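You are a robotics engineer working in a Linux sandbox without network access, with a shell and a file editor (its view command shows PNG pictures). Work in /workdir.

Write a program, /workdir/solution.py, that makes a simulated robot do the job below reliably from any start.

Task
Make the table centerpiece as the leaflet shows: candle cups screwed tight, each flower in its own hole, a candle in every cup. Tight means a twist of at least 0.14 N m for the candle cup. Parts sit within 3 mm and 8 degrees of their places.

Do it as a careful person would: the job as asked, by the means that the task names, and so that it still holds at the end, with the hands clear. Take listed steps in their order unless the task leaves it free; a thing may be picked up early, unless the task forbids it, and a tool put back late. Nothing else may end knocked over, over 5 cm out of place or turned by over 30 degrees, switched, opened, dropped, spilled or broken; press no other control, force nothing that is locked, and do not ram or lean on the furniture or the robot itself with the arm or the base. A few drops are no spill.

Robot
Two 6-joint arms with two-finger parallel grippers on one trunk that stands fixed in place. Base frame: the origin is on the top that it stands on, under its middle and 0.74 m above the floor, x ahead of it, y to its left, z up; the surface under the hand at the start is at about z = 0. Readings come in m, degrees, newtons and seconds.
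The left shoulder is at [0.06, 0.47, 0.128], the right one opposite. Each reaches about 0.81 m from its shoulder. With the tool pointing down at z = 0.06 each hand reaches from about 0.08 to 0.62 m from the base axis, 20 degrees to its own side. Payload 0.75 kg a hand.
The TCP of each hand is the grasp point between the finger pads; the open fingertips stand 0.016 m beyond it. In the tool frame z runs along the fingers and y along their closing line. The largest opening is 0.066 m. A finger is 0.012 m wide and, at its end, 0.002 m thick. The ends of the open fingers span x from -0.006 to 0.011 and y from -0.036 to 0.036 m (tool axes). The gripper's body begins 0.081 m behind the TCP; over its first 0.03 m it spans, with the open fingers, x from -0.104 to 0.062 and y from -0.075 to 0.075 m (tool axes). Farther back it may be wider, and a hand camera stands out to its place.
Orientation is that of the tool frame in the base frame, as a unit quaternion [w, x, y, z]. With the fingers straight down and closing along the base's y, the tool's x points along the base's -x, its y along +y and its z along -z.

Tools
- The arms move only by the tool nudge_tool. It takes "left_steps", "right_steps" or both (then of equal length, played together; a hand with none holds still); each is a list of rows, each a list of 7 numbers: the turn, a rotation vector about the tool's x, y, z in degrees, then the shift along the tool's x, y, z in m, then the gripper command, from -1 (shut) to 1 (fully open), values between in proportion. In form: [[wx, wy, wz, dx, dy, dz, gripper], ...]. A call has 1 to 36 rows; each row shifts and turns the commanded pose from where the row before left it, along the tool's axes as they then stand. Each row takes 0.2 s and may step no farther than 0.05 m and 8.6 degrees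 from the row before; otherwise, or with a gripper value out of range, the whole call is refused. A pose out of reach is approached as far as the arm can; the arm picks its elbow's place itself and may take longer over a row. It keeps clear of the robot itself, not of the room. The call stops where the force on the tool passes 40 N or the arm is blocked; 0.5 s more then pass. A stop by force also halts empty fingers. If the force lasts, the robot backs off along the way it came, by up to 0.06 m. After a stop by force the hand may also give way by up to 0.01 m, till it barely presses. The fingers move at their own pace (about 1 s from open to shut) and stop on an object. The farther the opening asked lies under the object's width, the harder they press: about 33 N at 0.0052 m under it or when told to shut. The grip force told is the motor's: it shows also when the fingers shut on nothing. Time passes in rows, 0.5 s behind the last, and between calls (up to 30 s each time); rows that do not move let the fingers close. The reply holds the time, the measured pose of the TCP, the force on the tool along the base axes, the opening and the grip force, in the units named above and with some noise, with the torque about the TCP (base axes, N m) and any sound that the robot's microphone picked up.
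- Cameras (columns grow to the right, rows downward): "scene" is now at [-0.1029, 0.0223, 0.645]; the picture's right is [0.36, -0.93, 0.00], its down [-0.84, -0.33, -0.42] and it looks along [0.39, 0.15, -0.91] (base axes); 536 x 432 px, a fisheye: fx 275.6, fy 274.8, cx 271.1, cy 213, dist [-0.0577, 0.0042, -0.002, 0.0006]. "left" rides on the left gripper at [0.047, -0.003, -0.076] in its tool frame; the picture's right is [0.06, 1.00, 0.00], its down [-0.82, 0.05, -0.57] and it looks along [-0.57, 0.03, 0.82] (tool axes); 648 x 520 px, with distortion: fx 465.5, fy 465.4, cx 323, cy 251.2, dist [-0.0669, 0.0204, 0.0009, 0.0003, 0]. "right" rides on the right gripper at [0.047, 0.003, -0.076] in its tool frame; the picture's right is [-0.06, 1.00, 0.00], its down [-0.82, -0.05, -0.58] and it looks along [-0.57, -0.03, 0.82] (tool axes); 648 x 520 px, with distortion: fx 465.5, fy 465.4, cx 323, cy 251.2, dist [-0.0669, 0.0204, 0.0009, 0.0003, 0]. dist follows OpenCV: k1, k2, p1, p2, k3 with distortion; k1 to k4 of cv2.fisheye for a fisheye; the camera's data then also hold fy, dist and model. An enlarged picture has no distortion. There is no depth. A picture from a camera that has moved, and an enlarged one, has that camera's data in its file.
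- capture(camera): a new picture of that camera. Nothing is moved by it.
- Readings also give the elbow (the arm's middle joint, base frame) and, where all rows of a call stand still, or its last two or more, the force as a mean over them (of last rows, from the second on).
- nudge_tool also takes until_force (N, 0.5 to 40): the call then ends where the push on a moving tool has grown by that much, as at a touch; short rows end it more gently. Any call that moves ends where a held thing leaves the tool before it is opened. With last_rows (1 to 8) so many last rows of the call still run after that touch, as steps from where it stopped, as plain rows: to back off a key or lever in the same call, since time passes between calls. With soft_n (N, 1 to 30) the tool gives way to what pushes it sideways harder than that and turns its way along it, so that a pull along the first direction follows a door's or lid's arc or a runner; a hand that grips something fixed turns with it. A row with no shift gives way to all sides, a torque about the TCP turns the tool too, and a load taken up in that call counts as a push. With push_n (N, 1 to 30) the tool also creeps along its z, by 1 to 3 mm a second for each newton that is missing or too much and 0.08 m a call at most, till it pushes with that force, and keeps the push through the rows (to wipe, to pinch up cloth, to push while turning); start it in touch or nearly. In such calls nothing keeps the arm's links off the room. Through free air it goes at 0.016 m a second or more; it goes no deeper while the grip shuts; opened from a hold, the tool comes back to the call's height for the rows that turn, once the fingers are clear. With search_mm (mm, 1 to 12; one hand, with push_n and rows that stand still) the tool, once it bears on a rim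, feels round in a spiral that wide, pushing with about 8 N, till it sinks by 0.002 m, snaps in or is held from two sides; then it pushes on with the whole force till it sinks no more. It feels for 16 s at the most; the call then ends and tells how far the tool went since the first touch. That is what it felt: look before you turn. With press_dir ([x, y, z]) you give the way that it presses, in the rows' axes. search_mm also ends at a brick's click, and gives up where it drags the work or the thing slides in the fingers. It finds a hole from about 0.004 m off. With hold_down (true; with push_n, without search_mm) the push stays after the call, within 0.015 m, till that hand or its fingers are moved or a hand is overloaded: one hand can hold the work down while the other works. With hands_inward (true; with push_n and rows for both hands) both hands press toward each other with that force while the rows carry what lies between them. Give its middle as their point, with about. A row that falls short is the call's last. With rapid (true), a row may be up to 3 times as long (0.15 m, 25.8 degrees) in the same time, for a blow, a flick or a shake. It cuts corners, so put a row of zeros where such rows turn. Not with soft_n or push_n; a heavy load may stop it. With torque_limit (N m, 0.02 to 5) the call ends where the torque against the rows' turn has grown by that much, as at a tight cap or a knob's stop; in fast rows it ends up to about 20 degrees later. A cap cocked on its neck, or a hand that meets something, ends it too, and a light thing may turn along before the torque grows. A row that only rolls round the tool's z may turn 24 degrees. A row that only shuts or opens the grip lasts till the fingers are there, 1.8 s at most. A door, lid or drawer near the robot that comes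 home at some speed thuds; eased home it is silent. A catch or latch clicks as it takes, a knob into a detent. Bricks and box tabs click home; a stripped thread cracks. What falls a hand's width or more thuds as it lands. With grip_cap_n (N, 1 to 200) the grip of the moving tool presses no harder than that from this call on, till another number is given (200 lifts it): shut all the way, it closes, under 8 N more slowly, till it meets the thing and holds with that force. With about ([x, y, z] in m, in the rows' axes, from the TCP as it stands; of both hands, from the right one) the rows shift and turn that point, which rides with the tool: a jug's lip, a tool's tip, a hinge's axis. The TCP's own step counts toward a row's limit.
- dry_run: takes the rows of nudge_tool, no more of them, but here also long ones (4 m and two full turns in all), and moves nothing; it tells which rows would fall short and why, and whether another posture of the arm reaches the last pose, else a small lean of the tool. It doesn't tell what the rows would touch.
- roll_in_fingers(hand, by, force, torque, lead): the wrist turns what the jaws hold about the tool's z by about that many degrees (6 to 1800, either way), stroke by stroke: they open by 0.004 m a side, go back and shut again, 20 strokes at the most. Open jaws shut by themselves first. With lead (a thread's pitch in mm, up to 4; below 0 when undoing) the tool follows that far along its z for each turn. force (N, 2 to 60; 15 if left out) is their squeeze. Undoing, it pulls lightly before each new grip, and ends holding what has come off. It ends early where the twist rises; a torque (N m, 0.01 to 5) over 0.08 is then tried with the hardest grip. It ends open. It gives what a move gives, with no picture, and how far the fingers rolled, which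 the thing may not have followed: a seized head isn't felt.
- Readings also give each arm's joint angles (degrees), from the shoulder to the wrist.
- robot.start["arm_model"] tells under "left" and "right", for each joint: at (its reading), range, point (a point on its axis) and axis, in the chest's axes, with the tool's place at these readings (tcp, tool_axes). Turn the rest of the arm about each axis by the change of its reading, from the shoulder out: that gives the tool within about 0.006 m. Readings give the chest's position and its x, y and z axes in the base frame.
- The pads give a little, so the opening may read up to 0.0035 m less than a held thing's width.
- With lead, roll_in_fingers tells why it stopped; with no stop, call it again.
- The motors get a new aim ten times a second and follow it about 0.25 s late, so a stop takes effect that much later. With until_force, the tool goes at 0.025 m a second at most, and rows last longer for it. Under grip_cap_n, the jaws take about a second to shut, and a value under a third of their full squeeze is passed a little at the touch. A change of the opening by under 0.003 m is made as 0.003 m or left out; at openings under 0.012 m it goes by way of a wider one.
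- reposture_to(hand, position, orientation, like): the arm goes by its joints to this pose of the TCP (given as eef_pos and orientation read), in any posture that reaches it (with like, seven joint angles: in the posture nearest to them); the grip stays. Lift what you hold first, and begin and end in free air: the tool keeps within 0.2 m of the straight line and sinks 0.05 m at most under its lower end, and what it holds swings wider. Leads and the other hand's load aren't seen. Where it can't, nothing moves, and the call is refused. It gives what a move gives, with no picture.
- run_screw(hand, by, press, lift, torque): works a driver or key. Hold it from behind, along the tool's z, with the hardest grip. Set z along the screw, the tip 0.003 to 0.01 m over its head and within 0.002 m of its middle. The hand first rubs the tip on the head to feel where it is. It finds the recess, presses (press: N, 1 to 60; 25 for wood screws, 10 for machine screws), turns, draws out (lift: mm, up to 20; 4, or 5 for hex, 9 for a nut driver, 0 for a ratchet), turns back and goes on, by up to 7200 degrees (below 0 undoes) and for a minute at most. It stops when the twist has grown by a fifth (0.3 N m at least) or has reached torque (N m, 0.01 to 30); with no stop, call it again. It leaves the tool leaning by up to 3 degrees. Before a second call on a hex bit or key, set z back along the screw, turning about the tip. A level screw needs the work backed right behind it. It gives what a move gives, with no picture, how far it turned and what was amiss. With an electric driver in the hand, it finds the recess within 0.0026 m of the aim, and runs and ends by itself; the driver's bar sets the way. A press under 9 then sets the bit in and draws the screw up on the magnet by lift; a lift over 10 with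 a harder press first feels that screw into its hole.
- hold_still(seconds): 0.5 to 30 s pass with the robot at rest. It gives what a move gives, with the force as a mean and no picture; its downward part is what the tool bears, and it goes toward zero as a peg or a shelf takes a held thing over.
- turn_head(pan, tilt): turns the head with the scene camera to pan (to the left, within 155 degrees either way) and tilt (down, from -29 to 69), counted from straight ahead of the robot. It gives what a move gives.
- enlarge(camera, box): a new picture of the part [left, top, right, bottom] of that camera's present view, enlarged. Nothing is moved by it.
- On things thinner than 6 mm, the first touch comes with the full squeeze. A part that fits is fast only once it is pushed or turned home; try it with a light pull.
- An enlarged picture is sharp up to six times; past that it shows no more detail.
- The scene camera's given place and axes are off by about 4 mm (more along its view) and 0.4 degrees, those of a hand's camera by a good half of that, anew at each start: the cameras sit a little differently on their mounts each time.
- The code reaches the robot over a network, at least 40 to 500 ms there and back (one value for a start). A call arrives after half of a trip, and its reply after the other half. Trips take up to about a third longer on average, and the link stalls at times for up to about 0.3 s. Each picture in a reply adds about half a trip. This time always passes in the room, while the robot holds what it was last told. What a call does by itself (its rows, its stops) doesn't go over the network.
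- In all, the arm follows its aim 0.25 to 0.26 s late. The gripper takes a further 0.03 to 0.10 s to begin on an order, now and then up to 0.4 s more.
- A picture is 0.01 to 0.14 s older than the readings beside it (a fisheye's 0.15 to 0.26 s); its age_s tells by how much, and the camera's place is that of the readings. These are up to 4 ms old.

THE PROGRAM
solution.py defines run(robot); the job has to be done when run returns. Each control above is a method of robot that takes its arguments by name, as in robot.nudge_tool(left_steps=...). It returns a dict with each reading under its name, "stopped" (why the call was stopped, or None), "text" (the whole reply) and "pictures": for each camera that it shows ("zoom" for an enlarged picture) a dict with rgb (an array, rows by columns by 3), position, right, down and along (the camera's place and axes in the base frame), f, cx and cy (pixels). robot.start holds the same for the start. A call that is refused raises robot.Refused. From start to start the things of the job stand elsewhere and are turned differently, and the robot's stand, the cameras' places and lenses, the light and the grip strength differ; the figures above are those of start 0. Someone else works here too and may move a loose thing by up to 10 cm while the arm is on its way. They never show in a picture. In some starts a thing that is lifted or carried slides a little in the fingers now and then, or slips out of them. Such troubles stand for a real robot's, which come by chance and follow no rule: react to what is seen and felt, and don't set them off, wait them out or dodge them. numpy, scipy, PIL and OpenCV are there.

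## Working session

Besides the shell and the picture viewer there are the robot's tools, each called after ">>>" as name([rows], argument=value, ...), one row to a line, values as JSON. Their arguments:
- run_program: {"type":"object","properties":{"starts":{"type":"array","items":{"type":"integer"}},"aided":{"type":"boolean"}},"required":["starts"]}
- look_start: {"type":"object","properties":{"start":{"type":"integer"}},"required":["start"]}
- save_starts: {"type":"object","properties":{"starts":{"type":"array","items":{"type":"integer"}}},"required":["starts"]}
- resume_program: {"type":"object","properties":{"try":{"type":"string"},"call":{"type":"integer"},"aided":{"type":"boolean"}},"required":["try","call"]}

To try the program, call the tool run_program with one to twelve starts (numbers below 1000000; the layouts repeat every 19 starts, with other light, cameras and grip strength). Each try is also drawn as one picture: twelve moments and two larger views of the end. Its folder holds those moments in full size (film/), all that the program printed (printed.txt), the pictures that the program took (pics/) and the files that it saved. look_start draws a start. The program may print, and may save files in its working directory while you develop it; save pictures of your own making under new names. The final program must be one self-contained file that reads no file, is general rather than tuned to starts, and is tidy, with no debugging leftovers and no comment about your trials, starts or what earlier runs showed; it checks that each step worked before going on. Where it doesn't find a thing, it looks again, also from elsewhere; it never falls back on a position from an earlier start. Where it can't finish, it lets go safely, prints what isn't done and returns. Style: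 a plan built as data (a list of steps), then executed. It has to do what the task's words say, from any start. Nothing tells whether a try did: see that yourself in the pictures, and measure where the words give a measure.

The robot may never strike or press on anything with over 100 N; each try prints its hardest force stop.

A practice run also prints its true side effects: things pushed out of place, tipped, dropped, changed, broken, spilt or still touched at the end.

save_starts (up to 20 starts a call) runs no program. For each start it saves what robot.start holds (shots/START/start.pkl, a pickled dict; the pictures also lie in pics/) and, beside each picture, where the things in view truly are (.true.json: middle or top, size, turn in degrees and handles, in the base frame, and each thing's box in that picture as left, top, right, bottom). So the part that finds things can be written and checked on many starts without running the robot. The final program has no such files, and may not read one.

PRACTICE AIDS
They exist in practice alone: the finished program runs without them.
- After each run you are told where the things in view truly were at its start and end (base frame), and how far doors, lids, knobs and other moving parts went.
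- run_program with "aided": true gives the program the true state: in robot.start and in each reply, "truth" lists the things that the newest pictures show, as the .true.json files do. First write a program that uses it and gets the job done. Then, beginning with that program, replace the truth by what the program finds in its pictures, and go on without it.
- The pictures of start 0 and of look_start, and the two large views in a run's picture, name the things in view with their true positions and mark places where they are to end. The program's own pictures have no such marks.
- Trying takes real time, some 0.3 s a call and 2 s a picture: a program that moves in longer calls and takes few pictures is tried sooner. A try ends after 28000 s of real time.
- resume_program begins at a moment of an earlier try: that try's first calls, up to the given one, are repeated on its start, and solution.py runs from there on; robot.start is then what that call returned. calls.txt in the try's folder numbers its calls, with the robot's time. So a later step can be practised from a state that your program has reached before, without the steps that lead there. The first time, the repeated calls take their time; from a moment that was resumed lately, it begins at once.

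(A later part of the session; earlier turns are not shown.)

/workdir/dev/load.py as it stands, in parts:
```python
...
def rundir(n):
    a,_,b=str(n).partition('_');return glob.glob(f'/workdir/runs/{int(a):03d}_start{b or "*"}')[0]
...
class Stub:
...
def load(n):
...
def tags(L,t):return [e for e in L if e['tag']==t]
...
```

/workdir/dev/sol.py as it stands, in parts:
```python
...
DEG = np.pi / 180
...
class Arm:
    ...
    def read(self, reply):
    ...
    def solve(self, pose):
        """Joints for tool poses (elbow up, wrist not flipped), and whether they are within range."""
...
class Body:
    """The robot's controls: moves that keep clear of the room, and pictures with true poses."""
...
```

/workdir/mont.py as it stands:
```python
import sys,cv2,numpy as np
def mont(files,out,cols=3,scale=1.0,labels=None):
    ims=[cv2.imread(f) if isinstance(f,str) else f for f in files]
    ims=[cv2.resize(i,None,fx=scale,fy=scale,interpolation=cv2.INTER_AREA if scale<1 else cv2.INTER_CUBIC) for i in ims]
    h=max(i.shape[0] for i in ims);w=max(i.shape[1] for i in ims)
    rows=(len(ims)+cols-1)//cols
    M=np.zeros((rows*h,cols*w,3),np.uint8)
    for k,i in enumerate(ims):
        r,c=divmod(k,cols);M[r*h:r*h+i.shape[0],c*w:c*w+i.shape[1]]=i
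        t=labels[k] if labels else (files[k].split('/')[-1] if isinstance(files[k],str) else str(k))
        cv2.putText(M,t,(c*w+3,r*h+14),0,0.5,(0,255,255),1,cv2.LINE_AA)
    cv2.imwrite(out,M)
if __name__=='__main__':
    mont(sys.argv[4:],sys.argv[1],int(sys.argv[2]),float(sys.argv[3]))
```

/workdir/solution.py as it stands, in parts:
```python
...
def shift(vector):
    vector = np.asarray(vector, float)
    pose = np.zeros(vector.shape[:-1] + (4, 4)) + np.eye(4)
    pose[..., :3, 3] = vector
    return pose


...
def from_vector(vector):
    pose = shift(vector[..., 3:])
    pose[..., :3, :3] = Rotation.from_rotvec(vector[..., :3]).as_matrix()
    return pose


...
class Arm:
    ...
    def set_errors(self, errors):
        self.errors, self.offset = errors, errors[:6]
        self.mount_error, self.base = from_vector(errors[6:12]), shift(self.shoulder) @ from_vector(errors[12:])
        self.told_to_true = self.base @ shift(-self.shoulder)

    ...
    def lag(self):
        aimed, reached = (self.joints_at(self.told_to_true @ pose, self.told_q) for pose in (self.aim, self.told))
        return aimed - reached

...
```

```bash
cd /workdir && cat src/80_handling.py src/85_fitting.py dev/harness.py dev/exp8.py dev/exp9.py build.py lg.sh
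```

```text
# ---------------------------------------------------------------- picking up and passing on

SPINS = turn(2, np.arange(0, 360, 15) * DEG)
APPROACH = 0.06
LEEWAY = 0.016  # how much wider than a part the fingers open round it


def backed(pose, distance=APPROACH):
    return pose @ shift(-UP * distance)


def raised(pose, height):
    return shift(UP * height) @ pose


def reachable(arm, *stages):
    """Joints for the first of these stacks of tool poses, whether the arm can go through them all, and its strain."""
    solved = [arm.solve(stage) for stage in stages]
    q = solved[0][0]
    ok = np.all([fine & (np.abs(other - q).max(-1) < 50 * DEG) for other, fine in solved], 0)
    return q, ok, np.max([arm.strain(other) for other, _ in solved], 0)


def hands_apart(hold, width, grip):
    """For each spin about the part's axis: a cost for a second hand to take it by that grip (infinite if it can't)."""
    taker = hold @ SPINS @ invert(grip.hold)
    fingers, room = len(hand_balls(0)) - len(PALM_BALLS), []
    for giver_pose, giver_width, taker_pose, taker_width in (
            (np.eye(4), width, taker, grip.width + LEEWAY), (np.eye(4), width, backed(taker, 0.02), grip.width + LEEWAY),
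            (np.eye(4), width + 0.01, taker, grip.width), (backed(np.eye(4), 0.02), width + 0.01, taker, grip.width)):
        gaps = ball_gap(place_balls(taker_pose, hand_balls(taker_width)), place_balls(giver_pose, hand_balls(giver_width)))
        room.append(np.minimum(gaps[:, :fingers].min(1) / 0.008, (gaps[:, fingers:].min(1) - 0.015) / 0.035))
    room = np.min(room, 0)
    return np.where((room > 0.25) & (taker[:, 2, 2] < 0.1), 1 - np.minimum(room, 1), np.inf)


@cache
def pass_costs(shape):
    """What it costs to pass the part from each of its grips to each other."""
    return 1 + np.array([[hands_apart(a.hold, a.width, b).min() for b in shape.grips] for a in shape.grips])


class Handler(Surveyor):
    """Picks parts up, measures them in the fingers, passes them from hand to hand and lays them down."""

    def ways_to_take(self, arm, thing):
        """Ways to pick the part up as it lies: cost, index of the grip and the tool's pose."""
        ways = []
        for index, grip in enumerate(thing.shape.grips):
            poses = thing.pose @ SPINS @ invert(grip.hold)
            q, ok, strain = reachable(arm, poses, backed(poses), raised(poses, 0.05))
            ok &= poses[:, 2, 2] < -0.55
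            if ok.any():
                poses, opening = poses[ok], grip.width + LEEWAY
                gap = np.min([self.clearance(arm, arm.solve(backed(poses, back))[0], opening, without=[thing], floor=-0.003, alone=True)
                              for back in (0, 0.02, APPROACH)], 0)
                costs = (strain[ok] + 1.5 * (1 + poses[:, 2, 2]) + 3 * poses[:, 2, 1] ** 2 + 0.03 * np.abs(q[ok, 5])
                         + 2 * np.clip(1 - gap / 0.007, 0, None) ** 2)
                ways += [(cost, index, pose) for cost, pose in zip(costs[gap > -MM], poses[gap > -MM])]
        return ways

    def shut_on(self, arm, thing, grip):
        """Shuts the fingers and makes sure that the part is between them."""
        hold = invert(arm.pose) @ thing.pose
        self.set_grip(arm, 0, thing.shape.squeeze)
        say("shut", arm.side, thing.shape.name, grip.station, grip.angle, "w", arm.opening, "off", (carry(hold, UP * grip.station) - carry(grip.hold, UP * grip.station)) * 1e3)
        if not max(grip.width - 0.011, 0.003) < arm.opening < grip.width + 0.006:
            self.set_grip(arm, grip.width + LEEWAY)
            raise Setback("the fingers missed the " + thing.shape.name)
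        if not thing.holder:
            hold = invert(arm.pose) @ thing.pose
            hold = shift([0, -carry(hold, UP * grip.station)[1], 0]) @ hold
        arm.held, thing.holder = thing, arm
        arm.hold = hold @ turn(2, np.arctan2(-hold[1, 0], hold[1, 1]))

    def let_go(self, arm, extra=LEEWAY):
        thing = arm.held
        if thing.holder is arm:
            thing.pose, thing.holder = arm.pose @ arm.hold, None
        arm.held = arm.hold = None
        self.set_grip(arm, arm.opening + extra)

    def close_in(self, arm, pose, point):
        """Brings the open fingers from before a part round it."""
        self.slide(arm, backed(pose, 0.028))
        self.settle(arm, backed(pose, 0.028), point, MM, 4 * MM, pose[:3, 2], tries=4)
        self.slide(arm, pose, 0.007)
        self.settle(arm, pose, point, 1.2 * MM, 1.5 * MM, pose[:3, 2], tries=4)
        if length(carry(arm.pose, point) - carry(pose, point)) > 5 * MM:
            raise Setback("the fingers did not get round the part")

    def pick_up(self, arm, thing, grip, pose, pictures):
        self.park(self.other(arm))
        self.set_grip(arm, grip.width + LEEWAY)
        self.go(arm, arm.solve(backed(pose))[0])
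        last = self.picture(arm, carry(thing.pose, corners(thing.shape.middle, [0.03, 0.03, 0.045])))
        floor = self.room.ground(thing.middle[None])[0] - 0.002
        alone, quality = fit_part(thing.shape, thing.pose, [last], [2 * MM] * 3, [0.03] * 3, floor=floor)
        say("hover", round(quality, 2), round(thing.quality, 2), (carry(alone, thing.shape.middle) - thing.middle) * 1e3)
        note("fit", pose=alone, shape=thing.shape.name, pics=[last.n])
        if quality < 0.3 or length(carry(alone, thing.shape.middle) - thing.middle) > 4 * MM:
            raise Setback("the " + thing.shape.name + " has been moved")
        self.close_in(arm, pose, carry(grip.hold, UP * grip.station))
        self.shut_on(arm, thing, grip)
        self.slide(arm, raised(arm.pose, 0.03), 0.006)
        self.slide(arm, raised(arm.pose, 0.025))
        self.measure(arm)

    def measure(self, arm, witness=None):
        """Measures how the part lies in the fingers, by the arm's own camera and a witness arm's."""
        thing = arm.held
        box = carry(arm.pose @ arm.hold, thing.shape.points[::9]) + corners(0, 0.014)[:, None]
        pictures = [self.picture(eye, box.reshape(-1, 3)) for eye in (arm, witness) if eye]
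        hold, quality, sure = fit_held(thing.shape, arm.hold, [picture.within(arm.pose) for picture in pictures])
        note("fit", pose=arm.pose @ hold, shape=thing.shape.name, pics=[p.n for p in pictures])
        say("measure", arm.side, len(pictures), "q", round(quality, 2), sure, "tip moved", (hold[:3, 3] - arm.hold[:3, 3]) * 1e3, "axis", hold[:3, 2], "w", arm.opening, truth_error(pictures[0], thing.shape, arm.pose @ hold))
        if quality < 0.3:
            raise Setback("the " + thing.shape.name + " is not seen in the fingers")
        arm.hold = hold
        return sure

    def meeting(self, giver, grip):
        """A posture in which the giver can offer its part, and the taker's spin about that part."""
        taker, count = self.other(giver), 6000
        costs = hands_apart(giver.hold, giver.opening, grip)
        if not np.isfinite(costs).any():
            raise Setback("the hands cannot meet")
        spins = self.chance.choice(np.flatnonzero(costs < costs.min() + 0.4), count)
        offers = shift(self.chance.uniform([0.17, -0.14, 0.15], [0.42, 0.14, 0.3], (count, 3)))
        offers[:, :3, :3] = Rotation.from_quat(self.chance.normal(size=(count, 4))).as_matrix()
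        takes = offers @ giver.hold @ SPINS[spins] @ invert(grip.hold)
        (q, ok, strain), (taker_q, taker_ok, taker_strain) = (
            reachable(arm, poses, backed(poses, APPROACH + 0.01)) for arm, poses in ((giver, offers), (taker, takes)))
        costs = (costs[spins] + 2 * (strain + taker_strain) + 0.08 * (travel(giver.q, q) + travel(taker.q, taker_q))
                 + 3 * offers[:, 2, 3] + 0.5 * (offers[:, 2, 2] + takes[:, 2, 2]))
        for index in sorted(np.flatnonzero(ok & taker_ok), key=costs.__getitem__)[:60]:
            own, others = giver.balls(q[index]), taker.balls(taker_q[index], grip.width + LEEWAY)
            waiting = taker.balls(taker.solve(backed(takes[index]))[0], grip.width + LEEWAY)
            links = min(ball_gap(own[-9:], others).min(), ball_gap(others[-9:], own).min())
            if min(self.room.gaps(np.concatenate([own, others, waiting]), floor=0.04).min(), links) > 0.025:
                return q[index], SPINS[spins[index]]
        raise Setback("no place was found for the hands to meet")

    def hand_over(self, giver, grip):
        taker, thing = self.other(giver), giver.held
        offer, spin = self.meeting(giver, grip)
        if self.route(giver, offer) is None:
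            self.park(taker)
        self.go(giver, offer)
        self.set_grip(taker, grip.width + LEEWAY)
        self.go(taker, taker.solve(backed(giver.pose @ giver.hold @ spin @ invert(grip.hold)))[0])
        self.measure(giver, taker)
        thing.pose = giver.pose @ giver.hold
        pose = thing.pose @ spin @ invert(grip.hold)
        if not reachable(taker, pose, taker.pose)[1] or hands_apart(giver.hold @ spin, giver.opening, grip)[0] > 1:
            raise Setback("the " + thing.shape.name + " has shifted in the fingers")
        self.close_in(taker, pose, carry(grip.hold, UP * grip.station))
        self.shut_on(taker, thing, grip)
        self.let_go(giver, 0.01)
        self.slide(giver, backed(giver.pose), 0.008)
        self.measure(taker, giver)
        return taker


# ---------------------------------------------------------------- fitting the parts

@dataclass(eq=False)
class Seat:
    """Where a part belongs: its lower end in the planter's axes, and how high above that it begins to enter."""
    shape: Shape
    place: np.ndarray
    depth: float


def stroke_lengths(q, ok):
    """For each of the SPINS: through how many of them the hand can turn on clockwise from there."""
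    onward = ok & np.roll(ok, 1) & (np.abs(q - np.roll(q, 1, 0)).max(1) < 45 * DEG)
    return np.cumprod([np.roll(onward, step) for step in range(len(ok) - 1)], 0).sum(0)


class Fitter(Handler):
    """Brings parts to their seats."""

    def seat_pose(self, seat):
        return self.room.planter.pose @ shift(seat.place)

    def way_to_seat(self, arm, hold, width, seat):
        """The cost of the best way to seat a part held like that (infinite if there is none), and its spin."""
        poses = self.seat_pose(seat) @ SPINS @ invert(hold)
        heights = (0, seat.depth + 0.02, seat.depth + 0.05)
        q, ok, strain = reachable(arm, *(raised(poses, height) for height in (-0.004, *heights)))
        costs = np.full(len(SPINS), np.inf)
        if ok.any():
            gap = np.min([self.clearance(arm, arm.solve(raised(poses[ok], height))[0], width + 0.008, alone=True)
                          for height in heights], 0)
            costs[ok] = np.where(gap > 0, 1.5 * strain[ok] + 0.03 * np.abs(q[ok, 5]) + 2 * np.clip(1 - gap / 0.007, 0, 1) ** 2, np.inf)
        if seat.shape is CUP:
            costs += 2.5 / np.sqrt(stroke_lengths(q, np.isfinite(costs) & (strain < 0.7)) + 1e-6) - 0.03 * np.abs(q[:, 5])
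            costs[costs > 100] = np.inf
        return costs.min(), SPINS[np.argmin(costs)]

    def costs_to_seat(self, seat):
        """For each arm and grip: what it costs from there to get the part seated."""
        shape = seat.shape
        costs = np.array([[self.way_to_seat(arm, grip.hold, grip.width, seat)[0] + 0.01 * abs(grip.angle)
                           if grip in shape.seating_grips else np.inf for grip in shape.grips] for arm in self.arms])
        for _ in range(3):
            costs = np.minimum(costs, (pass_costs(shape) + costs[::-1, None]).min(-1))
        return costs

    def fetch(self, seat):
        """Picks up the part that is easiest to bring to the seat; gives the arm that holds it."""
        if not self.loose(seat.shape):
            self.search(seat.shape)
        onward = self.costs_to_seat(seat)

        def best_way(thing):
            return min(((cost + min(onward[number, index], 8), arm, index, pose) for number, arm in enumerate(self.arms)
                        for cost, index, pose in self.ways_to_take(arm, thing)), key=lambda way: way[0], default=(20, None))

        ways = [(best_way(thing), thing) for thing in self.loose(seat.shape)]
        if not ways:
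            raise Setback("no " + seat.shape.name + " was found")
        way, thing = min(ways, key=lambda pair: pair[0][0] - 3 * pair[1].quality)
        thing, pictures = self.study(thing, way[1] or min(self.arms, key=lambda arm: length(arm.shoulder - thing.middle)))
        way = best_way(thing)
        if way[1] is None:
            raise Setback("the " + seat.shape.name + " cannot be reached")
        cost, arm, index, pose = way
        say("pick", seat.shape.name, thing.middle, "tilt", round(np.arccos(thing.pose[2, 2]) / DEG), "q", round(thing.quality, 2), arm.side, "cost", round(cost, 2), round(onward[self.arms.index(arm), index], 2), "tool z", pose[:3, 2], truth_error(pictures[1], thing.shape, thing.pose))
        self.pick_up(arm, thing, seat.shape.grips[index], pose, pictures)
        return arm

    def pass_on(self, arm, seat):
        onward = self.costs_to_seat(seat)[1 - self.arms.index(arm)]
        costs = [cost + hands_apart(arm.hold, arm.opening, grip).min() for cost, grip in zip(onward, seat.shape.grips)]
        return self.hand_over(arm, seat.shape.grips[int(np.argmin(costs))])

# ---- dev harness
import os, pickle, signal, sys, time, traceback
_LOG = []
_T0 = time.time()
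_ST = {"n": 0, "t": 0.0, "body": None}
def note(tag, **data):
    _LOG.append(dict(tag=tag, n=_ST["n"], t=_ST["t"], **data))
def say(*a):
    np.set_printoptions(suppress=True, precision=3, linewidth=200)
    with open("log.txt", "a") as f:
        print(f"[{_ST['n']} {_ST['t']:.0f}s {time.time()-_T0:.0f}r]", *a, file=f)
def _save():
    pickle.dump(_LOG, open("log.pkl", "wb"))
def _dog(*a):
    print("WATCHDOG", flush=True); say("WATCHDOG", "".join(traceback.format_stack()[-6:])); _save(); os._exit(3)
class _Spy:
    def __init__(self, robot):
        self._r, self.start, self.Refused = robot, robot.start, robot.Refused
    def __getattr__(self, name):
        def f(**k):
            try:
                r = getattr(self._r, name)(**k)
            except self.Refused as e:
                say("REFUSED", name, e); raise
            _ST["n"] += 1; _ST["t"] = r.get("time", _ST["t"]); _ST["last"] = r
            note("call", name=name, k=k, r={a: b for a, b in r.items() if a != "pictures"})
            if r.get("stopped"): say("STOPPED", r["stopped"])
            s = [l for l in r["text"].split("\n") if "sound" in l or "heard" in l or "microphone" in l]
            if s: say("SOUND", s)
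            return r
        return f
_picture = Body.picture
def _spy_picture(self, arm=None, points=None):
    p = _picture(self, arm, points); p.n = _ST["n"]; p.truth = _ST["last"].get("truth")
    note("pic", cam=arm.side if arm else "scene", pose=p.pose, f=p.focus, c=p.centre, truth=p.truth,
         arms=[(a.q, a.opening) for a in self.arms])
    return p
Body.picture = _spy_picture
_follow = Body.follow
def _spy_follow(self, arm, path, far=False, **o):
    q0 = arm.q; _follow(self, arm, path, far, **o)
    note("follow", side=arm.side, q0=q0, goal=path[-1], q=arm.q, lag=arm.lag(), local=not far, rows=len(path), known=arm.aim_known)
Body.follow = _spy_follow
def _key(robot):return tuple(robot.start["left_eef_pos"])+(round(robot.start["pictures"]["scene"]["f"],2),)
def quick_ready(b):
    f='/workdir/dev/cal/%s.pkl'%'_'.join(map(str,_key(b.robot)))
    if not os.path.exists(f):
        b.get_ready();views=[]
        pickle.dump(dict(arms=[(a.errors,a.lag_sums) for a in b.arms],planter=b.room.planter.__dict__,scene=b.scene_error,views=[(v.rgb,v.focus,v.centre,v.pose) for v in views]),open('cal_'+os.path.basename(f),'wb'));return
    c=pickle.load(open(f,'rb'))
    for a,(e,a.lag_sums) in zip(b.arms,c['arms']):a.set_errors(e)
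    b.room.planter=Planter.__new__(Planter);b.room.planter.__dict__.update(c['planter']);b.scene_error=c['scene']
    for a in b.arms:b.reset_aim(a);b.park(a)
    b.turn_head(0,60)
    b.map_table();b.find_bow([b.picture(points=carry(b.room.planter.pose,corners(0,[.19,.1,.03])))]+[Picture(dict(rgb=r,f=f,cx=c_[0],cy=c_[1]),p) for r,f,c_,p in c['views']])
SH={'rose pick':ROSE,'hydrangea pick':HYDRANGEA,'marigold pick':MARIGOLD,'candle cup':CUP,'taper candle':CANDLE}
def true_pose(t):
    h,l=(t['yaw']-90)*DEG,t['tilt']*DEG;ax=np.array([np.cos(h)*np.sin(l),np.sin(h)*np.sin(l),np.cos(l)])
    return along(np.array(t['centre'])-ax*t['size'][2]/2,ax)
def truth_near(p,P,name=''):
    T=[t for t in p.truth if name in t['name']]
    return min(T,key=lambda t:length(np.array(t['centre'])-P)) if T else None
def truth_error(p,shape,pose):
    T=[t for t in p.truth or [] if SH.get(t['name']) is shape]
    if not T:return ''
    t=min(T,key=lambda t:length(np.array(t['centre'])-pose[:3,3]))
    return 'TRUTH d%s tilt %d/%.1f'%(((carry(pose,UP*t['size'][2]/2)-t['centre'])*1e3).round(1),t['tilt'],np.arccos(pose[2,2])/DEG)
def run(robot):
    signal.signal(signal.SIGALRM, _dog); signal.alarm(LIMIT)
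    try:
        main(_Spy(robot))
    except Exception:
        say(traceback.format_exc()); print(traceback.format_exc()[-600:])
    say("end"); _save()
LIMIT=900
def main(robot):
    b=Fitter(robot);quick_ready(b);room=b.room
    def rec(tag,a):say(tag,'tip',(carry(invert(b.room.planter.pose),(a.pose@a.hold)[:3,3])-seat.place*[1,1,0])*1e3,'aimdz',round((a.aim[2,3]-a.told[2,3])*1e3,1),'w',a.opening,'F',a.force)
    shape={0:ROSE,1:HYDRANGEA,2:MARIGOLD}[int(robot.start['pictures']['scene']['f']*100)%3]
    seat=Seat(shape,HOLES[1]-UP*.024,.024)
    arm=b.fetch(seat)
    for k in range(3):
        if shape.can_seat(arm.hold,8) and np.isfinite(b.way_to_seat(arm,arm.hold,arm.opening,seat)[0]):break
        arm=b.pass_on(arm,seat)
    b.park(b.other(arm));c,spin=b.way_to_seat(arm,arm.hold,arm.opening,seat);G=lambda h:raised(b.seat_pose(seat)@spin@invert(arm.hold),h)
    b.go(arm,arm.solve(G(.075))[0]);p0=room.planter.pose;say(room.planter.follow(b.picture(arm)),to_vector(invert(p0)@room.planter.pose)*1e3)
    pt=arm.hold[:3,3]
    b.slide(arm,G(.032));say(b.settle(arm,G(.032),pt,lengthwise=3*MM));rec('above',arm)
    look=lambda:say(truth_near(b.picture(arm,corners(b.seat_pose(seat)[:3,3]+UP*.04,[.03,.03,.03])),b.seat_pose(seat)[:3,3],'pick'))
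    look()
    for k in range(20):
        miss=carry(G(0),pt)-carry(arm.pose,pt)
        b.send(arm,[shift([miss[0]*.3,miss[1]*.3,-.002])@arm.aim]);rec('down',arm)
        if k==7:look()
    look();b.send(arm,[shift([0,0,.005])@arm.aim]);b.let_go(arm,.01);b.slide(arm,raised(arm.pose,.06));look()
LIMIT=900
def main(robot):
    b=Fitter(robot);quick_ready(b);room=b.room
    def rec(tag,a):say(tag,'tip',((carry(invert(b.room.planter.pose),(a.pose@a.hold)[:3,3])-seat.place*[1,1,0])*1e3).round(1),'lag6 %.2f'%(a.lag()[5]/DEG),'w',a.opening,'Fz',a.force[2],'tz %.3f'%(a.torque@a.pose[:3,2]))
    st=min(STUDS,key=lambda s:length(carry(room.planter.pose,s)-b.arms[1].shoulder))
    if abs(room.planter.pose[0,0])>.7:st=max(STUDS,key=lambda s:carry(room.planter.pose,s)[0])
    seat=Seat(CUP,st+UP*.003,.008)
    def look(name='cup'):
        p=b.picture(arm,corners(b.seat_pose(seat)[:3,3]+UP*.02,[.03,.03,.03]));t=truth_near(p,b.seat_pose(seat)[:3,3],name);u=truth_near(p,0,'planter');t and length(np.array(t['centre'])-b.seat_pose(seat)[:3,3])<.12 and say(t['centre'],t['yaw'],t['tilt'],t['foot_top_z'],u and (u['centre'],u['yaw']))
    arm=b.fetch(seat)
    c,spin=b.way_to_seat(arm,arm.hold,arm.opening,seat);G=lambda h:raised(b.seat_pose(seat)@spin@invert(arm.hold),h)
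    b.go(arm,arm.solve(G(.07))[0]);room.planter.follow(b.picture(arm))
    pt=arm.hold[:3,3]
    b.slide(arm,G(.013));say(b.settle(arm,G(.012),pt,lengthwise=2*MM));rec('above',arm);look()
    b.slide(arm,G(.005),.002);rec('down',arm);look()
    done=0;cup=arm.held;grip=min(CUP.seating_grips,key=lambda g:length(g.hold[:3,2]-arm.hold[:3,2]));tight=0;base=None
    for stroke in range(9):
        q,ok,strain=reachable(arm,b.seat_pose(seat)@spin@SPINS@invert(arm.hold));n=stroke_lengths(q,ok&(strain<.7))[0]*15;say('stroke',n,grip.angle);a=0
        while a<n and tight<6:
            d=45 if done<315 else 6;d=min(d,n-a);ps=np.linspace(a,a+d,int(d/7)+2)[1:]
            h=np.maximum(.002-(done+ps-a)/430*.003,-.001)
            try:b.trace(arm,shift(UP*h[:,None])@b.seat_pose(seat)@spin@turn(2,-ps*DEG)@invert(arm.hold))
            except Setback as e:say(e)
            a+=d;done+=d;rec(done,arm);tz=arm.torque@arm.pose[:3,2];base=tz if base is None else base
            if done%90==0 and done<400:look()
            tight+=done>315 and abs(tz-base)>.2
            if done>800:tight=9
        look();b.let_go(arm)
        if tight>=6:break
        b.trace(arm,raised(b.seat_pose(seat),max(.003-done/430*.003,0))@spin@turn(2,-np.linspace(a,0,int(a/8)+2)*DEG)@invert(grip.hold))
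        cup.pose=raised(b.seat_pose(seat),max(.003-done/430*.003,0))@spin;b.settle(arm,cup.pose@invert(grip.hold),carry(grip.hold,UP*.031));b.shut_on(arm,cup,grip);arm.hold=grip.hold
    b.slide(arm,raised(arm.pose,.06));look();cup.seat=seat;cup.pose=b.seat_pose(seat);b.map_table()
    seat=Seat(CANDLE,st+UP*.02,.023);arm=b.fetch(seat)
    for k in range(3):
        if CANDLE.can_seat(arm.hold,8) and np.isfinite(b.way_to_seat(arm,arm.hold,arm.opening,seat)[0]):break
        arm=b.pass_on(arm,seat)
    b.park(b.other(arm));c,spin=b.way_to_seat(arm,arm.hold,arm.opening,seat)
    b.go(arm,arm.solve(G(.07))[0]);room.planter.follow(b.picture(arm));b.measure(arm);pt=arm.hold[:3,3]
    b.slide(arm,G(.029));say(b.settle(arm,G(.028),pt,lengthwise=2*MM));rec('above',arm);look('taper')
    for h in (.018,.01,.004,0,-.004,-.008):b.slide(arm,G(h),.002);rec(h,arm)
    look('taper');b.let_go(arm);b.slide(arm,raised(arm.pose,.06));look('taper')
import glob,sys,re
s=''.join(open(f).read() for f in sorted(glob.glob('/workdir/src/*.py')))
if len(sys.argv)>1:
    s=s.replace('def run(robot):','def real_run(robot):')+open('/workdir/dev/harness.py').read()+'\n'+open(sys.argv[1]).read()
    open('/workdir/dev/sol.py','w').write(s)
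else:
    s=''.join(l for l in s.splitlines(True) if not re.match(r'\s*(note|say)\(',l))
open('/workdir/solution.py','w').write(s.rstrip('\n')+'\n')
compile(s,'solution.py','exec');print(len(s.splitlines()),'lines')
#!/bin/bash
cat /workdir/runs/$(printf %03d $1)_start${2:-*}/log.txt | sed 's/  */ /g; s/^\[\([0-9]*\) [^]]*\]/\1/; s/\[ /[/g; s/ \]/]/g' | cut -c1-${W:-200}
```

```bash
cd /workdir && W=170 ./lg.sh 19 2 | tail -32; cat dev/load.py; ls runs/019_start2
```

```text
173 measure left 1 q 0.54 True tip moved [-0.494 0. -0.285] axis [0.706 -0.006 -0.708] w 0.0156 TRUTH d[-3.1 1.5 4.3] tilt 0/1.0
177 True
177 above tip [0.8 0.2 48.] lag6 0.08 w 0.0156 Fz -1.1 tz 0.015
178 [0.36, -0.132, 0.151] 149.0 1 [0.089, 0.214] ([0.36, -0.03, 0.028], -90.0)
179 0.018 tip [-0.8 0.6 39.] lag6 0.20 w 0.0156 Fz -1.11 tz -0.046
180 0.01 tip [-1.2 1.2 29.3] lag6 0.46 w 0.0156 Fz 2.45 tz -0.012
181 0.004 tip [0.5 1.4 23.3] lag6 0.11 w 0.0156 Fz 4.06 tz 0.047
182 0 tip [-0.1 -0. 23.6] lag6 -0.67 w 0.0156 Fz 2.48 tz -0.041
183 -0.004 tip [2.3 1.4 22.9] lag6 -0.45 w 0.0156 Fz 5.76 tz 0.043
184 -0.008 tip [3.7 1.4 20.8] lag6 -0.29 w 0.015 Fz 11.14 tz -0.001
185 [0.36, -0.132, 0.127] 149.0 0 [0.064, 0.19] ([0.36, -0.03, 0.028], -90.0)
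187 Traceback (most recent call last):
 File "solution.py", line 1607, in run
 main(_Spy(robot))
 ~~~~^^^^^^^^^^^^^
 File "solution.py", line 1652, in main
 look('taper');b.let_go(arm);b.slide(arm,raised(arm.pose,.06));look('taper')
 ~~~~~~~^^^^^^^^^^^^^^^^^^^^^^^^^^
 File "solution.py", line 1081, in slide
 self.trace(arm, arm.pose @ from_vector(move * np.arange(1, count + 1)[:, None] / count))
 ~~~~~~~~~~^^^^^^^^^^^^^^^^^^^^^^^^^^^^^^^^^^^^^^^^^^^^^^^^^^^^^^^^^^^^^^^^^^^^^^^^^^^^^^
 File "solution.py", line 1075, in trace
 self.follow(arm, path[1:], **options)
 ~~~~~~~~~~~^^^^^^^^^^^^^^^^^^^^^^^^^^
 File "solution.py", line 1577, in _spy_follow
 q0 = arm.q; _follow(self, arm, path, far, **o)
 ~~~~~~~^^^^^^^^^^^^^^^^^^^^^^^^^^^
 File "solution.py", line 999, in follow
 raise Setback(stopped)
<run_path>.Setback: the arm fell short of its aim

187 end
import pickle,glob,sys,os,numpy as np,cv2
sys.path.insert(0,'/workdir/dev');sys.path.insert(0,'/workdir')
from sol import *
from mont import mont
np.set_printoptions(suppress=True,precision=4,linewidth=200)
def rundir(n):
    a,_,b=str(n).partition('_');return glob.glob(f'/workdir/runs/{int(a):03d}_start{b or "*"}')[0]
DATA=['11_2']+['16_%d'%i for i in(1,3,6,7,8,11,13,16,18)]
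class Stub:
    Refused=KeyError
    def __init__(s,i):s.start=pickle.load(open(f'/workdir/shots/{i}/start.pkl','rb'))
def load(n):
    d=rundir(n);L=pickle.load(open(d+'/log.pkl','rb'))
    F=sorted(glob.glob(d+'/pics/*_zoom.png'),key=lambda f:int(os.path.basename(f).split('_')[0]))
    E=[e for e in L if e['tag']=='pic'];P={}
    F=F[len(F)-len(E):] if len(F)>len(E) else F
    for e,f in zip(E,F):
        P[e['n']]=(e,f)
    class Pics(dict):
        def __getitem__(s,k):
            e,f=dict.__getitem__(s,k)
            p=Picture(dict(rgb=cv2.imread(f)[...,::-1],f=e['f'],cx=e['c'][0],cy=e['c'][1]),e['pose']);p.truth=e['truth'];p.cam=e['cam'];p.n=k;p.e=e
            return p
    return L,Pics(P)
def tags(L,t):return [e for e in L if e['tag']==t]
def bgr(p):return np.ascontiguousarray(p.rgb[...,::-1])
def truth_shift(L):
    c=tags(L,'calib')[0];t=[t for t in tags(L,'truth')[0]['things'] if 'planter' in t['name']][0];y=t['yaw']*DEG
    return np.append(c['planter'][:2,3]-np.array(t['centre'][:2])-.002*np.array([-np.sin(y),np.cos(y)]),0)
PAL=dict(wax=(255,255,255),wood=(40,70,130),green=(0,255,0),amber=(0,200,255),pink=(120,100,255),purple=(255,60,160))
def classes(p):
    im=np.full(p.rgb.shape,90,np.uint8);im[p.colours['pink']==0]=0
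    for k,c in PAL.items():im[p.colours[k]>0]=c
    return im

def room_of(d,L):
    b=Surveyor(Stub(int(d.split('_')[1])));r=b.room;r.unknown=[]
    r.planter=Planter.__new__(Planter);r.planter.pose=tags(L,'calib')[0]['planter'].copy()
    y=[t for t in tags(L,'truth')[0]['things'] if 'planter' in t['name']][0]['yaw']*DEG
    if r.planter.pose[:2,0]@[np.cos(y),np.sin(y)]<0:r.planter.pose=r.planter.pose@turn(2,np.pi)
    return b,r
def draw(im,p,things,boxes=()):
    for t in things:
        for k,s,px,n in outline(t.shape,t.pose,p):
            for u in px:im[int(round(u[1])),int(round(u[0]))]=(255,255,0) if t.shape is CUP else (0,0,255) if t.shape is CANDLE else (0,255,255)
        u=p.project(t.middle)
        if p.shows(t.middle):cv2.putText(im,'%.2f'%t.quality,(int(u[0])+15,int(u[1])-15),0,.45,(255,255,255),1)
    for pose,half in boxes:
        c=corners(0,half);c=carry(pose,c);c[:,2]=np.maximum(c[:,2],0);u=p.project(c)
        for i in range(8):
            for j in(1,2,4):
                if i&j and abs(u[[i,i^j]]).max()<3000:cv2.line(im,tuple(u[i].astype(int).tolist()),tuple(u[i^j].astype(int).tolist()),(255,0,0),1)
    return im
def compare(T,t,sh):
    S=SH[t['name']];m=np.array(t['centre'])+sh;mid=lambda x:carry(x.pose,UP*t['size'][2]/2)
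    c=min([x for x in T if x.shape.colour==S.colour],key=lambda x:length(mid(x)-m),default=None)
    if c is None or length(mid(c)-m)>.045:return None,None,None
    return c,(mid(c)-m)*1e3,np.arccos(c.pose[2,2])/DEG-t['tilt']
calls.txt
film
film.png
log.pkl
log.txt
pics
printed.txt
solution.py
```

View /workdir/start0/pics/000_scene.png

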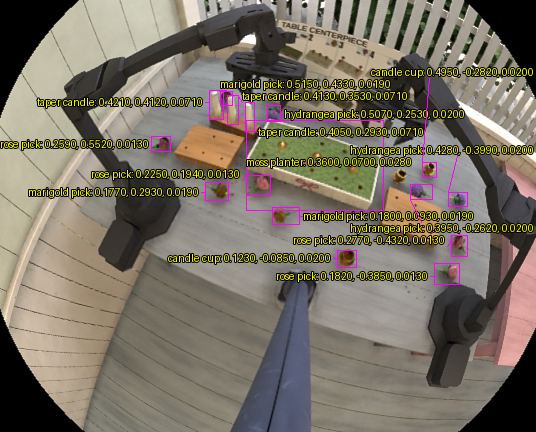

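```bash
cd /workdir && cat > dev/t17.py <<'E'
from load import *
L=pickle.load(open(rundir('19_2')+'/log.pkl','rb'))
b=Body(Stub(2));a=b.arms[0]
for e in tags(L,'call')[-9:]:
    r=e['r']
    if 'left_eef_pos' in r:
        a.read(r);q,ok=a.solve(a.told)
        print(e['n'],e['name'],np.array(r['left_joint angles']),(q-a.told_q)/DEG,r['left_force'],r['left_gripper_width'],r['stopped'])
        print(np.array(e['k']['left_steps'])*[1,1,1,1e3,1e3,1e3,1]) if e['n']>=186 else None
for e in tags(L,'follow')[-5:]:print(e['n'],e['lag']/DEG,e['known'])
print(tags(L,'call')[-1]['r']['text'][:900])
E
cd dev && python3 t17.py
```

```text
179 nudge_tool [  67.2   38.8    0.    51.3  -16.6   46.6 -157.2] [ 0.0738  0.071  -0.2265 -0.1752  0.2513  0.1658] [1.7, -5.2, -0.4] 0.0156 None
180 nudge_tool [  67.1   38.9    0.    52.9  -17.2   45.1 -156.6] [-0.0591  0.042  -0.0772  0.0678  0.1072 -0.1227] [0.9, -1.0, 2.2] 0.0156 None
181 nudge_tool [  67.1   39.1    0.    53.7  -17.1   43.8 -156.9] [ 0.025   0.1068 -0.1596 -0.0722  0.1551  0.0406] [-0.1, -0.6, 4.7] 0.0156 None
182 nudge_tool [  67.1   38.7    0.    54.4  -17.1   43.4 -156.7] [-0.0036  0.029  -0.0219 -0.1357  0.0601  0.113 ] [4.2, -10.4, 2.7] 0.0156 None
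183 nudge_tool [  67.2   38.6    0.    55.1  -18.    42.2 -155.7] [-0.0198  0.0647 -0.087  -0.0379  0.0864  0.0243] [-0.6, 3.7, 5.8] 0.0156 None
184 nudge_tool [  67.    38.6    0.    55.6  -17.7   41.3 -155.4] [-0.0157 -0.0377  0.1377 -0.1312 -0.1085  0.0541] [-0.4, -1.2, 10.8] 0.015 None
186 nudge_tool [  67.1   38.6    0.    55.6  -17.7   41.5 -155.3] [ 0.0348  0.0046  0.0217 -0.0564 -0.0306 -0.04  ] [-1.1, 3.2, -1.9] 0.0312 None
[[ 0.      0.      0.     -0.      0.      0.     -0.0606]]
187 nudge_tool [  67.1   35.8    0.    51.8  -16.2   45.5 -157.5] [ 0.0263 -0.0381  0.0573 -0.2567  0.0012  0.1937] [-3.4, 8.1, -2.8] 0.0312 None
[[ -0.5284   2.1856  -0.3725  21.3347   0.6554 -21.8516  -0.0606]
 [ -0.5284   2.1856  -0.3725  22.147    0.9945 -21.0146  -0.0606]
 [ -0.1123   0.2079   0.0398   9.4398   0.5184  -8.2516  -0.0606]
 [  0.4323  -2.2797   0.5201 -10.1218   0.8096  12.7501  -0.0606]
 [ -0.0259   0.0091   0.0481   8.7621   0.2221  -8.2185  -0.0606]
 [ -0.0267   0.0098   0.0535   8.7558   0.2187  -8.2183  -0.0606]
 [  0.       0.       0.       0.      -0.       0.      -0.0606]
 [  0.       0.       0.       0.       0.       0.      -0.0606]]
180 [ 0.1278 -0.3911  0.0276 -0.3177 -0.5104  0.4606] True
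181 [ 0.0548 -0.5859  0.2558 -0.3082 -0.3638  0.1072] True
182 [-0.1538 -2.46    0.2562  0.5402 -0.4081 -0.6692] True
183 [-0.0751  0.0632  0.2675  0.0713  0.0455 -0.4489] True
184 [-0.0402  0.7134  0.178   0.0876  0.6896 -0.285 ] True
time: 234.0
left_eef_pos: [0.3566, -0.1308, 0.2182]
left_orientation: [0.185, 0.821, -0.392, 0.371]
left_force: [-3.4, 8.1, -2.8]
left_mean force: [-3.1, 7.28, -3.01]
left_ft_torque: [-0.07, -0.07, -0.03]
left_gripper_width: 0.0312
left_finger_force: 0.2
left_joint angles: [67.1, 35.8, 0.0, 51.8, -16.2, 45.5, -157.5]
left_elbow: [0.147, 0.2641, 0.3369]
right_eef_pos: [0.2553, -0.4729, 0.3006]
right_orientation: [0.01, 0.348, 0.937, -0.019]
right_force: [-0.5, 0.6, 0.0]
right_mean force: [0.76, 0.3, 0.2]
right_ft_torque: [0.03, 0.03, 0.0]
right_gripper_width: 0.0447
right_finger_force: 0.1
right_joint angles: [1.6, -29.2, 0.0, 103.5, -2.5, 105.5, 41.6]
right_elbow: [-0.034, -0.473, 0.4189]
left joints allow a turn about the tool's z of: [10.0, -330.0]
chest position: [0.0, -0.0001, 0.128]
chest axes: [[1.0, 0.0, 0.0], [0.0, 1.0, 0.0], [0.0, 0.0, 1.0]]
head pan, tilt: [-0.1, 60.0]
```

```bash
cd /workdir && cat > dev/t17.py <<'E'
from load import *
L=pickle.load(open(rundir('19_2')+'/log.pkl','rb'))
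b=Body(Stub(2));a=b.arms[0]
c=pickle.load(open('/workdir/dev/cal/%s.pkl'%'_'.join(map(str,tuple(b.robot.start["left_eef_pos"])+(round(b.robot.start["pictures"]["scene"]["f"],2),))),'rb'))
a.set_errors(c['arms'][0][0]);print(a.offset/DEG)
for e in tags(L,'call'):
    r=e['r'];k=e['k']
    if e['name']=='reposture_to' and k['hand']=='left':
        w,x,y,z=k['orientation'];a.aim=shift(k['position']);a.aim[:3,:3]=Rotation.from_quat([x,y,z,w]).as_matrix()
    for row in k.get('left_steps',[]):
        a.aim=a.aim@from_vector(np.array(row[:6])*[DEG,DEG,DEG,1,1,1])
    if 'left_eef_pos' in r:
        a.read(r)
        if e['n']>178:print(e['n'],a.lag()/DEG,(a.aim-a.told)[:3,3]*1e3,a.q/DEG)
print([l for l in tags(L,'call')[-1]['r']['text'].split('\n')][-8:])
print(tags(L,'call')[-1]['r'].keys())
E
cd dev && python3 t17.py; tail -5 ../runs/019_start2/calls.txt | cut -c1-200; grep -n "fell short" -B6 -A3 ../runs/019_start2/solution.py
```

```text
[-0.2491 -0.418  -0.2735  1.4267  1.4583 -2.0551]
179 [ 0.1217 -2.8335  0.1881  0.1029 -0.4539  0.1951] [ 0.0808  3.3115 32.8298] [-67.3744  38.4581  50.7904  17.8492  48.3106 155.3171]
180 [ 0.1278 -0.3911  0.0276 -0.3177 -0.5104  0.4606] [ 0.6529 -0.5707  5.3113] [-67.4083  38.5267  52.5444  18.6885  46.6697 154.4294]
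181 [ 0.0548 -0.5859  0.2558 -0.3082 -0.3638  0.1072] [-0.4095  0.111   5.5429] [-67.3236  38.7918  53.2614  18.4512  45.4148 154.891 ]
182 [-0.1538 -2.46    0.2562  0.5402 -0.4081 -0.6692] [-1.5474  1.4249 28.1494] [-67.352   38.3122  54.1017  18.392   44.9177 154.7578]
183 [-0.0751  0.0632  0.2675  0.0713  0.0455 -0.4489] [-0.9217  0.4249 -2.84  ] [-67.4687  38.2484  54.7365  19.3868  43.7454 153.6723]
184 [-0.0402  0.7134  0.178   0.0876  0.6896 -0.285 ] [ -0.4538   1.7521 -11.2458] [-67.2638  38.1423  55.4666  19.0001  42.6481 153.3929]
186 [ 0.0094  0.6711  0.2939  0.0128  0.4117 -0.0909] [ -0.1538   1.5521 -11.0458] [-67.3136  38.186   55.3486  19.0703  42.9283 153.2044]
187 [-0.1538  3.0993 -9.7243 -1.5143  7.6359  2.3347] [ 0.7722 -4.7043 19.0555] [-67.3213  35.3439  51.5823  17.3745  46.9569 155.6344]
['right_gripper_width: 0.0447', 'right_finger_force: 0.1', 'right_joint angles: [1.6, -29.2, 0.0, 103.5, -2.5, 105.5, 41.6]', 'right_elbow: [-0.034, -0.473, 0.4189]', "left joints allow a turn about the tool's z of: [10.0, -330.0]", 'chest position: [0.0, -0.0001, 0.128]', 'chest axes: [[1.0, 0.0, 0.0], [0.0, 1.0, 0.0], [0.0, 0.0, 1.0]]', 'head pan, tilt: [-0.1, 60.0]']
dict_keys(['stopped', 'text', 'time', 'left_eef_pos', 'left_orientation', 'left_force', 'left_mean force', 'left_ft_torque', 'left_gripper_width', 'left_finger_force', 'left_joint angles', 'left_elbow', 'right_eef_pos', 'right_orientation', 'right_force', 'right_mean force', 'right_ft_torque', 'right_gripper_width', 'right_finger_force', 'right_joint angles', 'right_elbow', "left joints allow a turn about the tool's z of", 'chest position', 'chest axes', 'head pan, tilt', 'truth'])
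183 226.9 s nudge_tool
184 229.7 s nudge_tool
185 229.8 s enlarge
186 231.7 s nudge_tool
187 234.0 s nudge_tool
977-        for first in range(0, len(rows), 36):
978-            chunk = rows[first:first + 36]
979-            reply = self.call("nudge_tool", **{arm.side + "_steps": [row for row, _ in chunk]}, **options)
980-            arm.aim = chunk[-1][1]
981-            if reply["stopped"] or np.abs(arm.lag()).max() > 7 * DEG:
982-                arm.aim, arm.aim_known = arm.told, False
983:                return reply["stopped"] or "the arm fell short of its aim"
984-        return None
985-
986-    def follow(self, arm, path, far=False, **options):
```

```bash
cd /workdir && cat > dev/t18.py <<'E'
from load import *
import glob
R=[]
for d in glob.glob('/workdir/runs/01[6-9]_*'):
    L=pickle.load(open(d+'/log.pkl','rb'))
    for e in tags(L,'follow'):
        R.append((e['goal'][2]/DEG,e['q'][2]/DEG,*(e['lag']/DEG)[[1,2,4]],e['goal'][1]/DEG,e['q'][1]/DEG,e['local'],e['rows'],int(d[-10:].split('start')[1]),e['n']))
R=np.array(sorted(R));np.set_printoptions(precision=1)
print(R[R[:,0]<53][::2][:40]);print(len(R))
print(pickle.load(open('/workdir/shots/2/start.pkl','rb'))['arm_model']['left']['range'])
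E
cd dev && python3 t18.py
```

```text
[[ 23.7  25.6   0.2  -1.9   0.7  52.8  52.9   1.    6.    7.  182. ]
 [ 34.   35.1  -0.3  -1.4   0.5  32.1  32.4   0.    9.    7.   43. ]
 [ 34.3  35.1   0.1  -1.5   0.4  35.   34.8   0.   20.    3.   11. ]
 [ 35.3  34.2  -0.9  -0.1  -0.7  41.6  42.4   0.   19.    2.  171. ]
 [ 36.4  36.   -0.7  -0.7   0.4  34.8  35.5   0.   11.    6.   19. ]
 [ 37.   37.7  -0.6  -0.6   0.4  51.6  51.2   1.    7.    7.   37. ]
 [ 37.8  37.1  -0.5  -0.3  -0.3  31.   31.3   0.   21.   18.   33. ]
 [ 37.8  38.2  -0.5  -0.4   0.1  51.2  50.7   1.    7.    7.   44. ]
 [ 37.9  40.2   0.4  -2.2   1.4  51.2  49.8   1.    7.    7.   52. ]
 [ 38.   37.6  -0.7   0.   -0.5  43.7  43.9   0.    7.    7.   28. ]
 [ 38.1  38.5   0.2  -0.9   0.4  51.2  51.    1.    1.    7.   96. ]
 [ 38.1  39.6   0.8  -1.4   1.4  51.2  50.5   1.    1.    7.  119. ]
 [ 38.9  38.6  -2.7  -0.6   0.2  32.4  32.4   0.    8.    3.   42. ]
 [ 39.1  37.2  -1.8   1.1  -0.4  39.7  41.1   0.   45.    6.   58. ]
 [ 40.2  41.4  -0.2  -1.1   0.6  38.   37.9   0.    9.   16.   21. ]
 [ 42.   40.9  -0.   -0.6   0.2  49.2  49.7   1.    1.    7.   95. ]
 [ 42.   42.1  -0.3  -2.1  -0.   49.2  49.1   1.    1.    7.  159. ]
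 [ 42.   43.    0.9  -2.9   1.3  49.2  48.6   1.    1.    7.  179. ]
 [ 42.5  41.8  -2.9  -0.2  -0.4  27.2  27.7   0.   20.    1.   39. ]
 [ 43.2  43.9  -0.3  -1.1   0.5  32.1  31.9   0.    5.    8.   41. ]
 [ 43.5  44.2   0.7  -1.9   0.9  48.3  47.9   1.    1.    7.   67. ]
 [ 44.   43.9  -0.4  -0.5   0.1  31.9  31.9   0.    9.   18.   44. ]
 [ 45.2  44.3   0.5  -1.5  -0.   47.5  47.9   1.    1.    7.  138. ]
 [ 45.2  45.1   0.3  -1.9   0.4  47.5  47.5   1.    1.    7.  178. ]
 [ 45.2  45.6   0.   -2.    0.2  47.5  47.2   1.    1.    7.  117. ]
 [ 45.3  45.7  -0.   -1.5   0.8  28.2  28.2   0.    6.    6.   35. ]
 [ 46.1  46.1  -0.5  -0.4  -0.1  28.2  28.4   0.   15.   11.   30. ]
 [ 46.5  46.9   0.3  -1.2   0.4  46.7  46.4   1.    1.    7.   66. ]
 [ 48.   48.1   0.4  -2.    0.5  46.   45.9   1.    1.    7.  177. ]
 [ 48.   48.5   0.5  -1.9   1.4  46.   45.6   1.    1.    7.   93. ]
 [ 48.6  48.2  -0.7  -0.4  -0.8  34.6  35.    0.   36.    7.  209. ]
 [ 48.8  48.7  -0.4  -0.8   0.2  34.7  34.9   0.   31.    3.   40. ]
 [ 49.   49.   -2.9  -0.3  -0.1  38.5  38.6   1.    1.    2.  175. ]
 [ 49.   48.9  -2.9  -0.1  -0.4  38.6  38.6   1.    1.    2.  176. ]
 [ 49.2  49.9  -0.2  -1.1   0.4  32.9  32.7   0.    4.   11.   38. ]
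 [ 49.8  49.4  -1.3   1.3  -1.2  43.5  43.9   1.    1.    7.   32. ]
 [ 49.9  49.8  -0.9   1.   -0.4  43.2  43.5   1.    1.    7.   31. ]
 [ 50.   49.1  -1.2   1.1  -0.2  34.   34.8   0.   10.    8.   43. ]
 [ 50.3  50.3   0.6  -1.8   0.1  44.7  44.6   1.    1.    7.  136. ]
 [ 50.3  50.5  -0.4  -1.2  -0.2  44.7  44.6   1.    1.    7.  115. ]]
731
[[-175.0, 175.0], [-104.0, 70.0], [0.0, 0.0], [2.0, 178.0], [-175.0, 175.0], [-105.0, 126.0], [-175.0, 175.0]]
```

```bash
cd /workdir && cp solution.py /tmp/sol_prev.py && cat > solution.py <<'E'
def run(robot):
    rows=[[-0.5284,2.1856,-0.3725,21.3347,0.6554,-21.8516],[-0.5284,2.1856,-0.3725,22.147,0.9945,-21.0146],[-0.1123,0.2079,0.0398,9.4398,0.5184,-8.2516],[0.4323,-2.2797,0.5201,-10.1218,0.8096,12.7501],[-0.0259,0.0091,0.0481,8.7621,0.2221,-8.2185],[-0.0267,0.0098,0.0535,8.7558,0.2187,-8.2183],[0]*6]
    rows=[r[:3]+[x/1000 for x in r[3:]]+[-.0606] for r in rows]
    print(robot.dry_run(left_steps=rows)['text'][:400])
    r=robot.start;print(r['left_joint angles'],r['left_eef_pos'])
    for row in rows:
        r=robot.nudge_tool(left_steps=[row]);print(r['left_joint angles'],r['left_eef_pos'],r['stopped'],r['text'][:r['text'].find('time')])
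E
```

```text
(no output)
```

>>> resume_program(try="019_start2", call=186, aided=true)

```text
start 2: the program ran to its end; ended at 238 s after 8 calls; force stops 0; side effects: none; picture: runs/020_start2/film.png
truly, at the start (base frame, m): moss planter middle [0.36, -0.03, 0.028], turned -90.0 degrees; rose pick middle [0.227, 0.1, 0.013], turned 157.0 degrees; marigold pick middle [0.203, -0.169, 0.019], turned 41.0 degrees; hydrangea pick middle [0.222, -0.029, 0.02], turned 38.0 degrees; marigold pick middle [0.483, -0.101, 0.019], turned -73.0 degrees; rose pick middle [0.544, -0.253, 0.013], turned 158.0 degrees; rose pick middle [0.066, 0.167, 0.013], turned 16.0 degrees; hydrangea pick middle [0.386, -0.501, 0.02], turned -116.0 degrees; marigold pick middle [0.309, 0.455, 0.019], turned -30.0 degrees; hydrangea pick middle [0.179, -0.28, 0.02], turned -21.0 degrees; rose pick middle [0.198, -0.488, 0.013], turned 10.0 degrees; taper candle middle [0.49, 0.359, 0.071], turned -100.0 degrees; taper candle middle [0.48, 0.3, 0.071], turned -100.0 degrees; taper candle middle [0.47, 0.24, 0.071], turned -100.0 degrees; candle cup middle [0.41, -0.252, 0.02], turned -90.0 degrees; candle cup middle [0.525, -0.354, 0.02], turned 30.0 degrees
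truly, at the end (base frame, m): moss planter middle [0.36, -0.03, 0.028], turned -90.0 degrees; rose pick middle [0.227, 0.1, 0.013], turned 157.0 degrees; marigold pick middle [0.203, -0.169, 0.019], turned 41.0 degrees; hydrangea pick middle [0.222, -0.029, 0.02], turned 38.0 degrees; marigold pick middle [0.483, -0.101, 0.019], turned -73.0 degrees; rose pick middle [0.544, -0.253, 0.013], turned 158.0 degrees; rose pick middle [0.066, 0.167, 0.013], turned 16.0 degrees; hydrangea pick middle [0.386, -0.501, 0.02], turned -116.0 degrees; hydrangea pick middle [0.179, -0.28, 0.02], turned -21.0 degrees; rose pick middle [0.198, -0.488, 0.013], turned 10.0 degrees; taper candle middle [0.49, 0.359, 0.071], turned -100.0 degrees; taper candle middle [0.48, 0.3, 0.071], turned -100.0 degrees; taper candle middle [0.36, -0.132, 0.127], turned 149.0 degrees; candle cup middle [0.36, -0.132, 0.067], turned 28.0 degrees; candle cup middle [0.525, -0.354, 0.02], turned 30.0 degrees; candle cup middle [0.53, -0.428, 0.02], turned -65.0 degrees
every row is in reach
[67.1, 38.6, 0.0, 55.6, -17.7, 41.5, -155.3] [0.3588, -0.1342, 0.1665]
[67.1, 38.2, 0.0, 59.3, -19.1, 37.3, -153.9] [0.3582, -0.1338, 0.1531] None 
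[67.1, 35.8, 0.0, 59.4, -19.0, 37.3, -153.9] [0.3572, -0.1323, 0.1809] None 
[67.1, 35.6, 0.0, 58.1, -18.2, 39.1, -154.8] [0.3568, -0.1314, 0.1886] None 
[67.1, 35.6, 0.0, 55.7, -17.5, 41.5, -155.7] [0.3574, -0.1315, 0.2012] None 
[67.1, 35.7, 0.0, 53.7, -16.9, 43.5, -156.6] [0.357, -0.1314, 0.2103] None 
[67.2, 35.7, 0.0, 52.2, -16.3, 45.1, -157.6] [0.3563, -0.1311, 0.2176] None 
[67.2, 35.7, 0.0, 52.1, -16.3, 45.1, -157.7] [0.3563, -0.1312, 0.2178] None
```

```bash
cd /workdir && cat > solution.py <<'E'
def run(robot):
    rows=[[0]*6,[0,0,0,1.5,0,-1.3],[0,0,0,7.5,0,-6.5],[0,0,0,7.5,0,-6.5],[0,0,0,7.5,0,-6.5],[0,0,0,7.5,0,-6.5],[0,0,0,7.5,0,-6.5],[0,2,0,0,0,0],[0,-2,0,0,0,0]]
    rows=[r[:3]+[x/1000 for x in r[3:]]+[-.0606] for r in rows]
    r=robot.start;print(r['left_joint angles'],r['left_eef_pos'])
    for row in rows:
        r=robot.nudge_tool(left_steps=[row]);print(r['left_joint angles'],r['left_eef_pos'],r['left_force'],r['stopped'],r['text'][:r['text'].find('time')])
E
```

```text
(no output)
```

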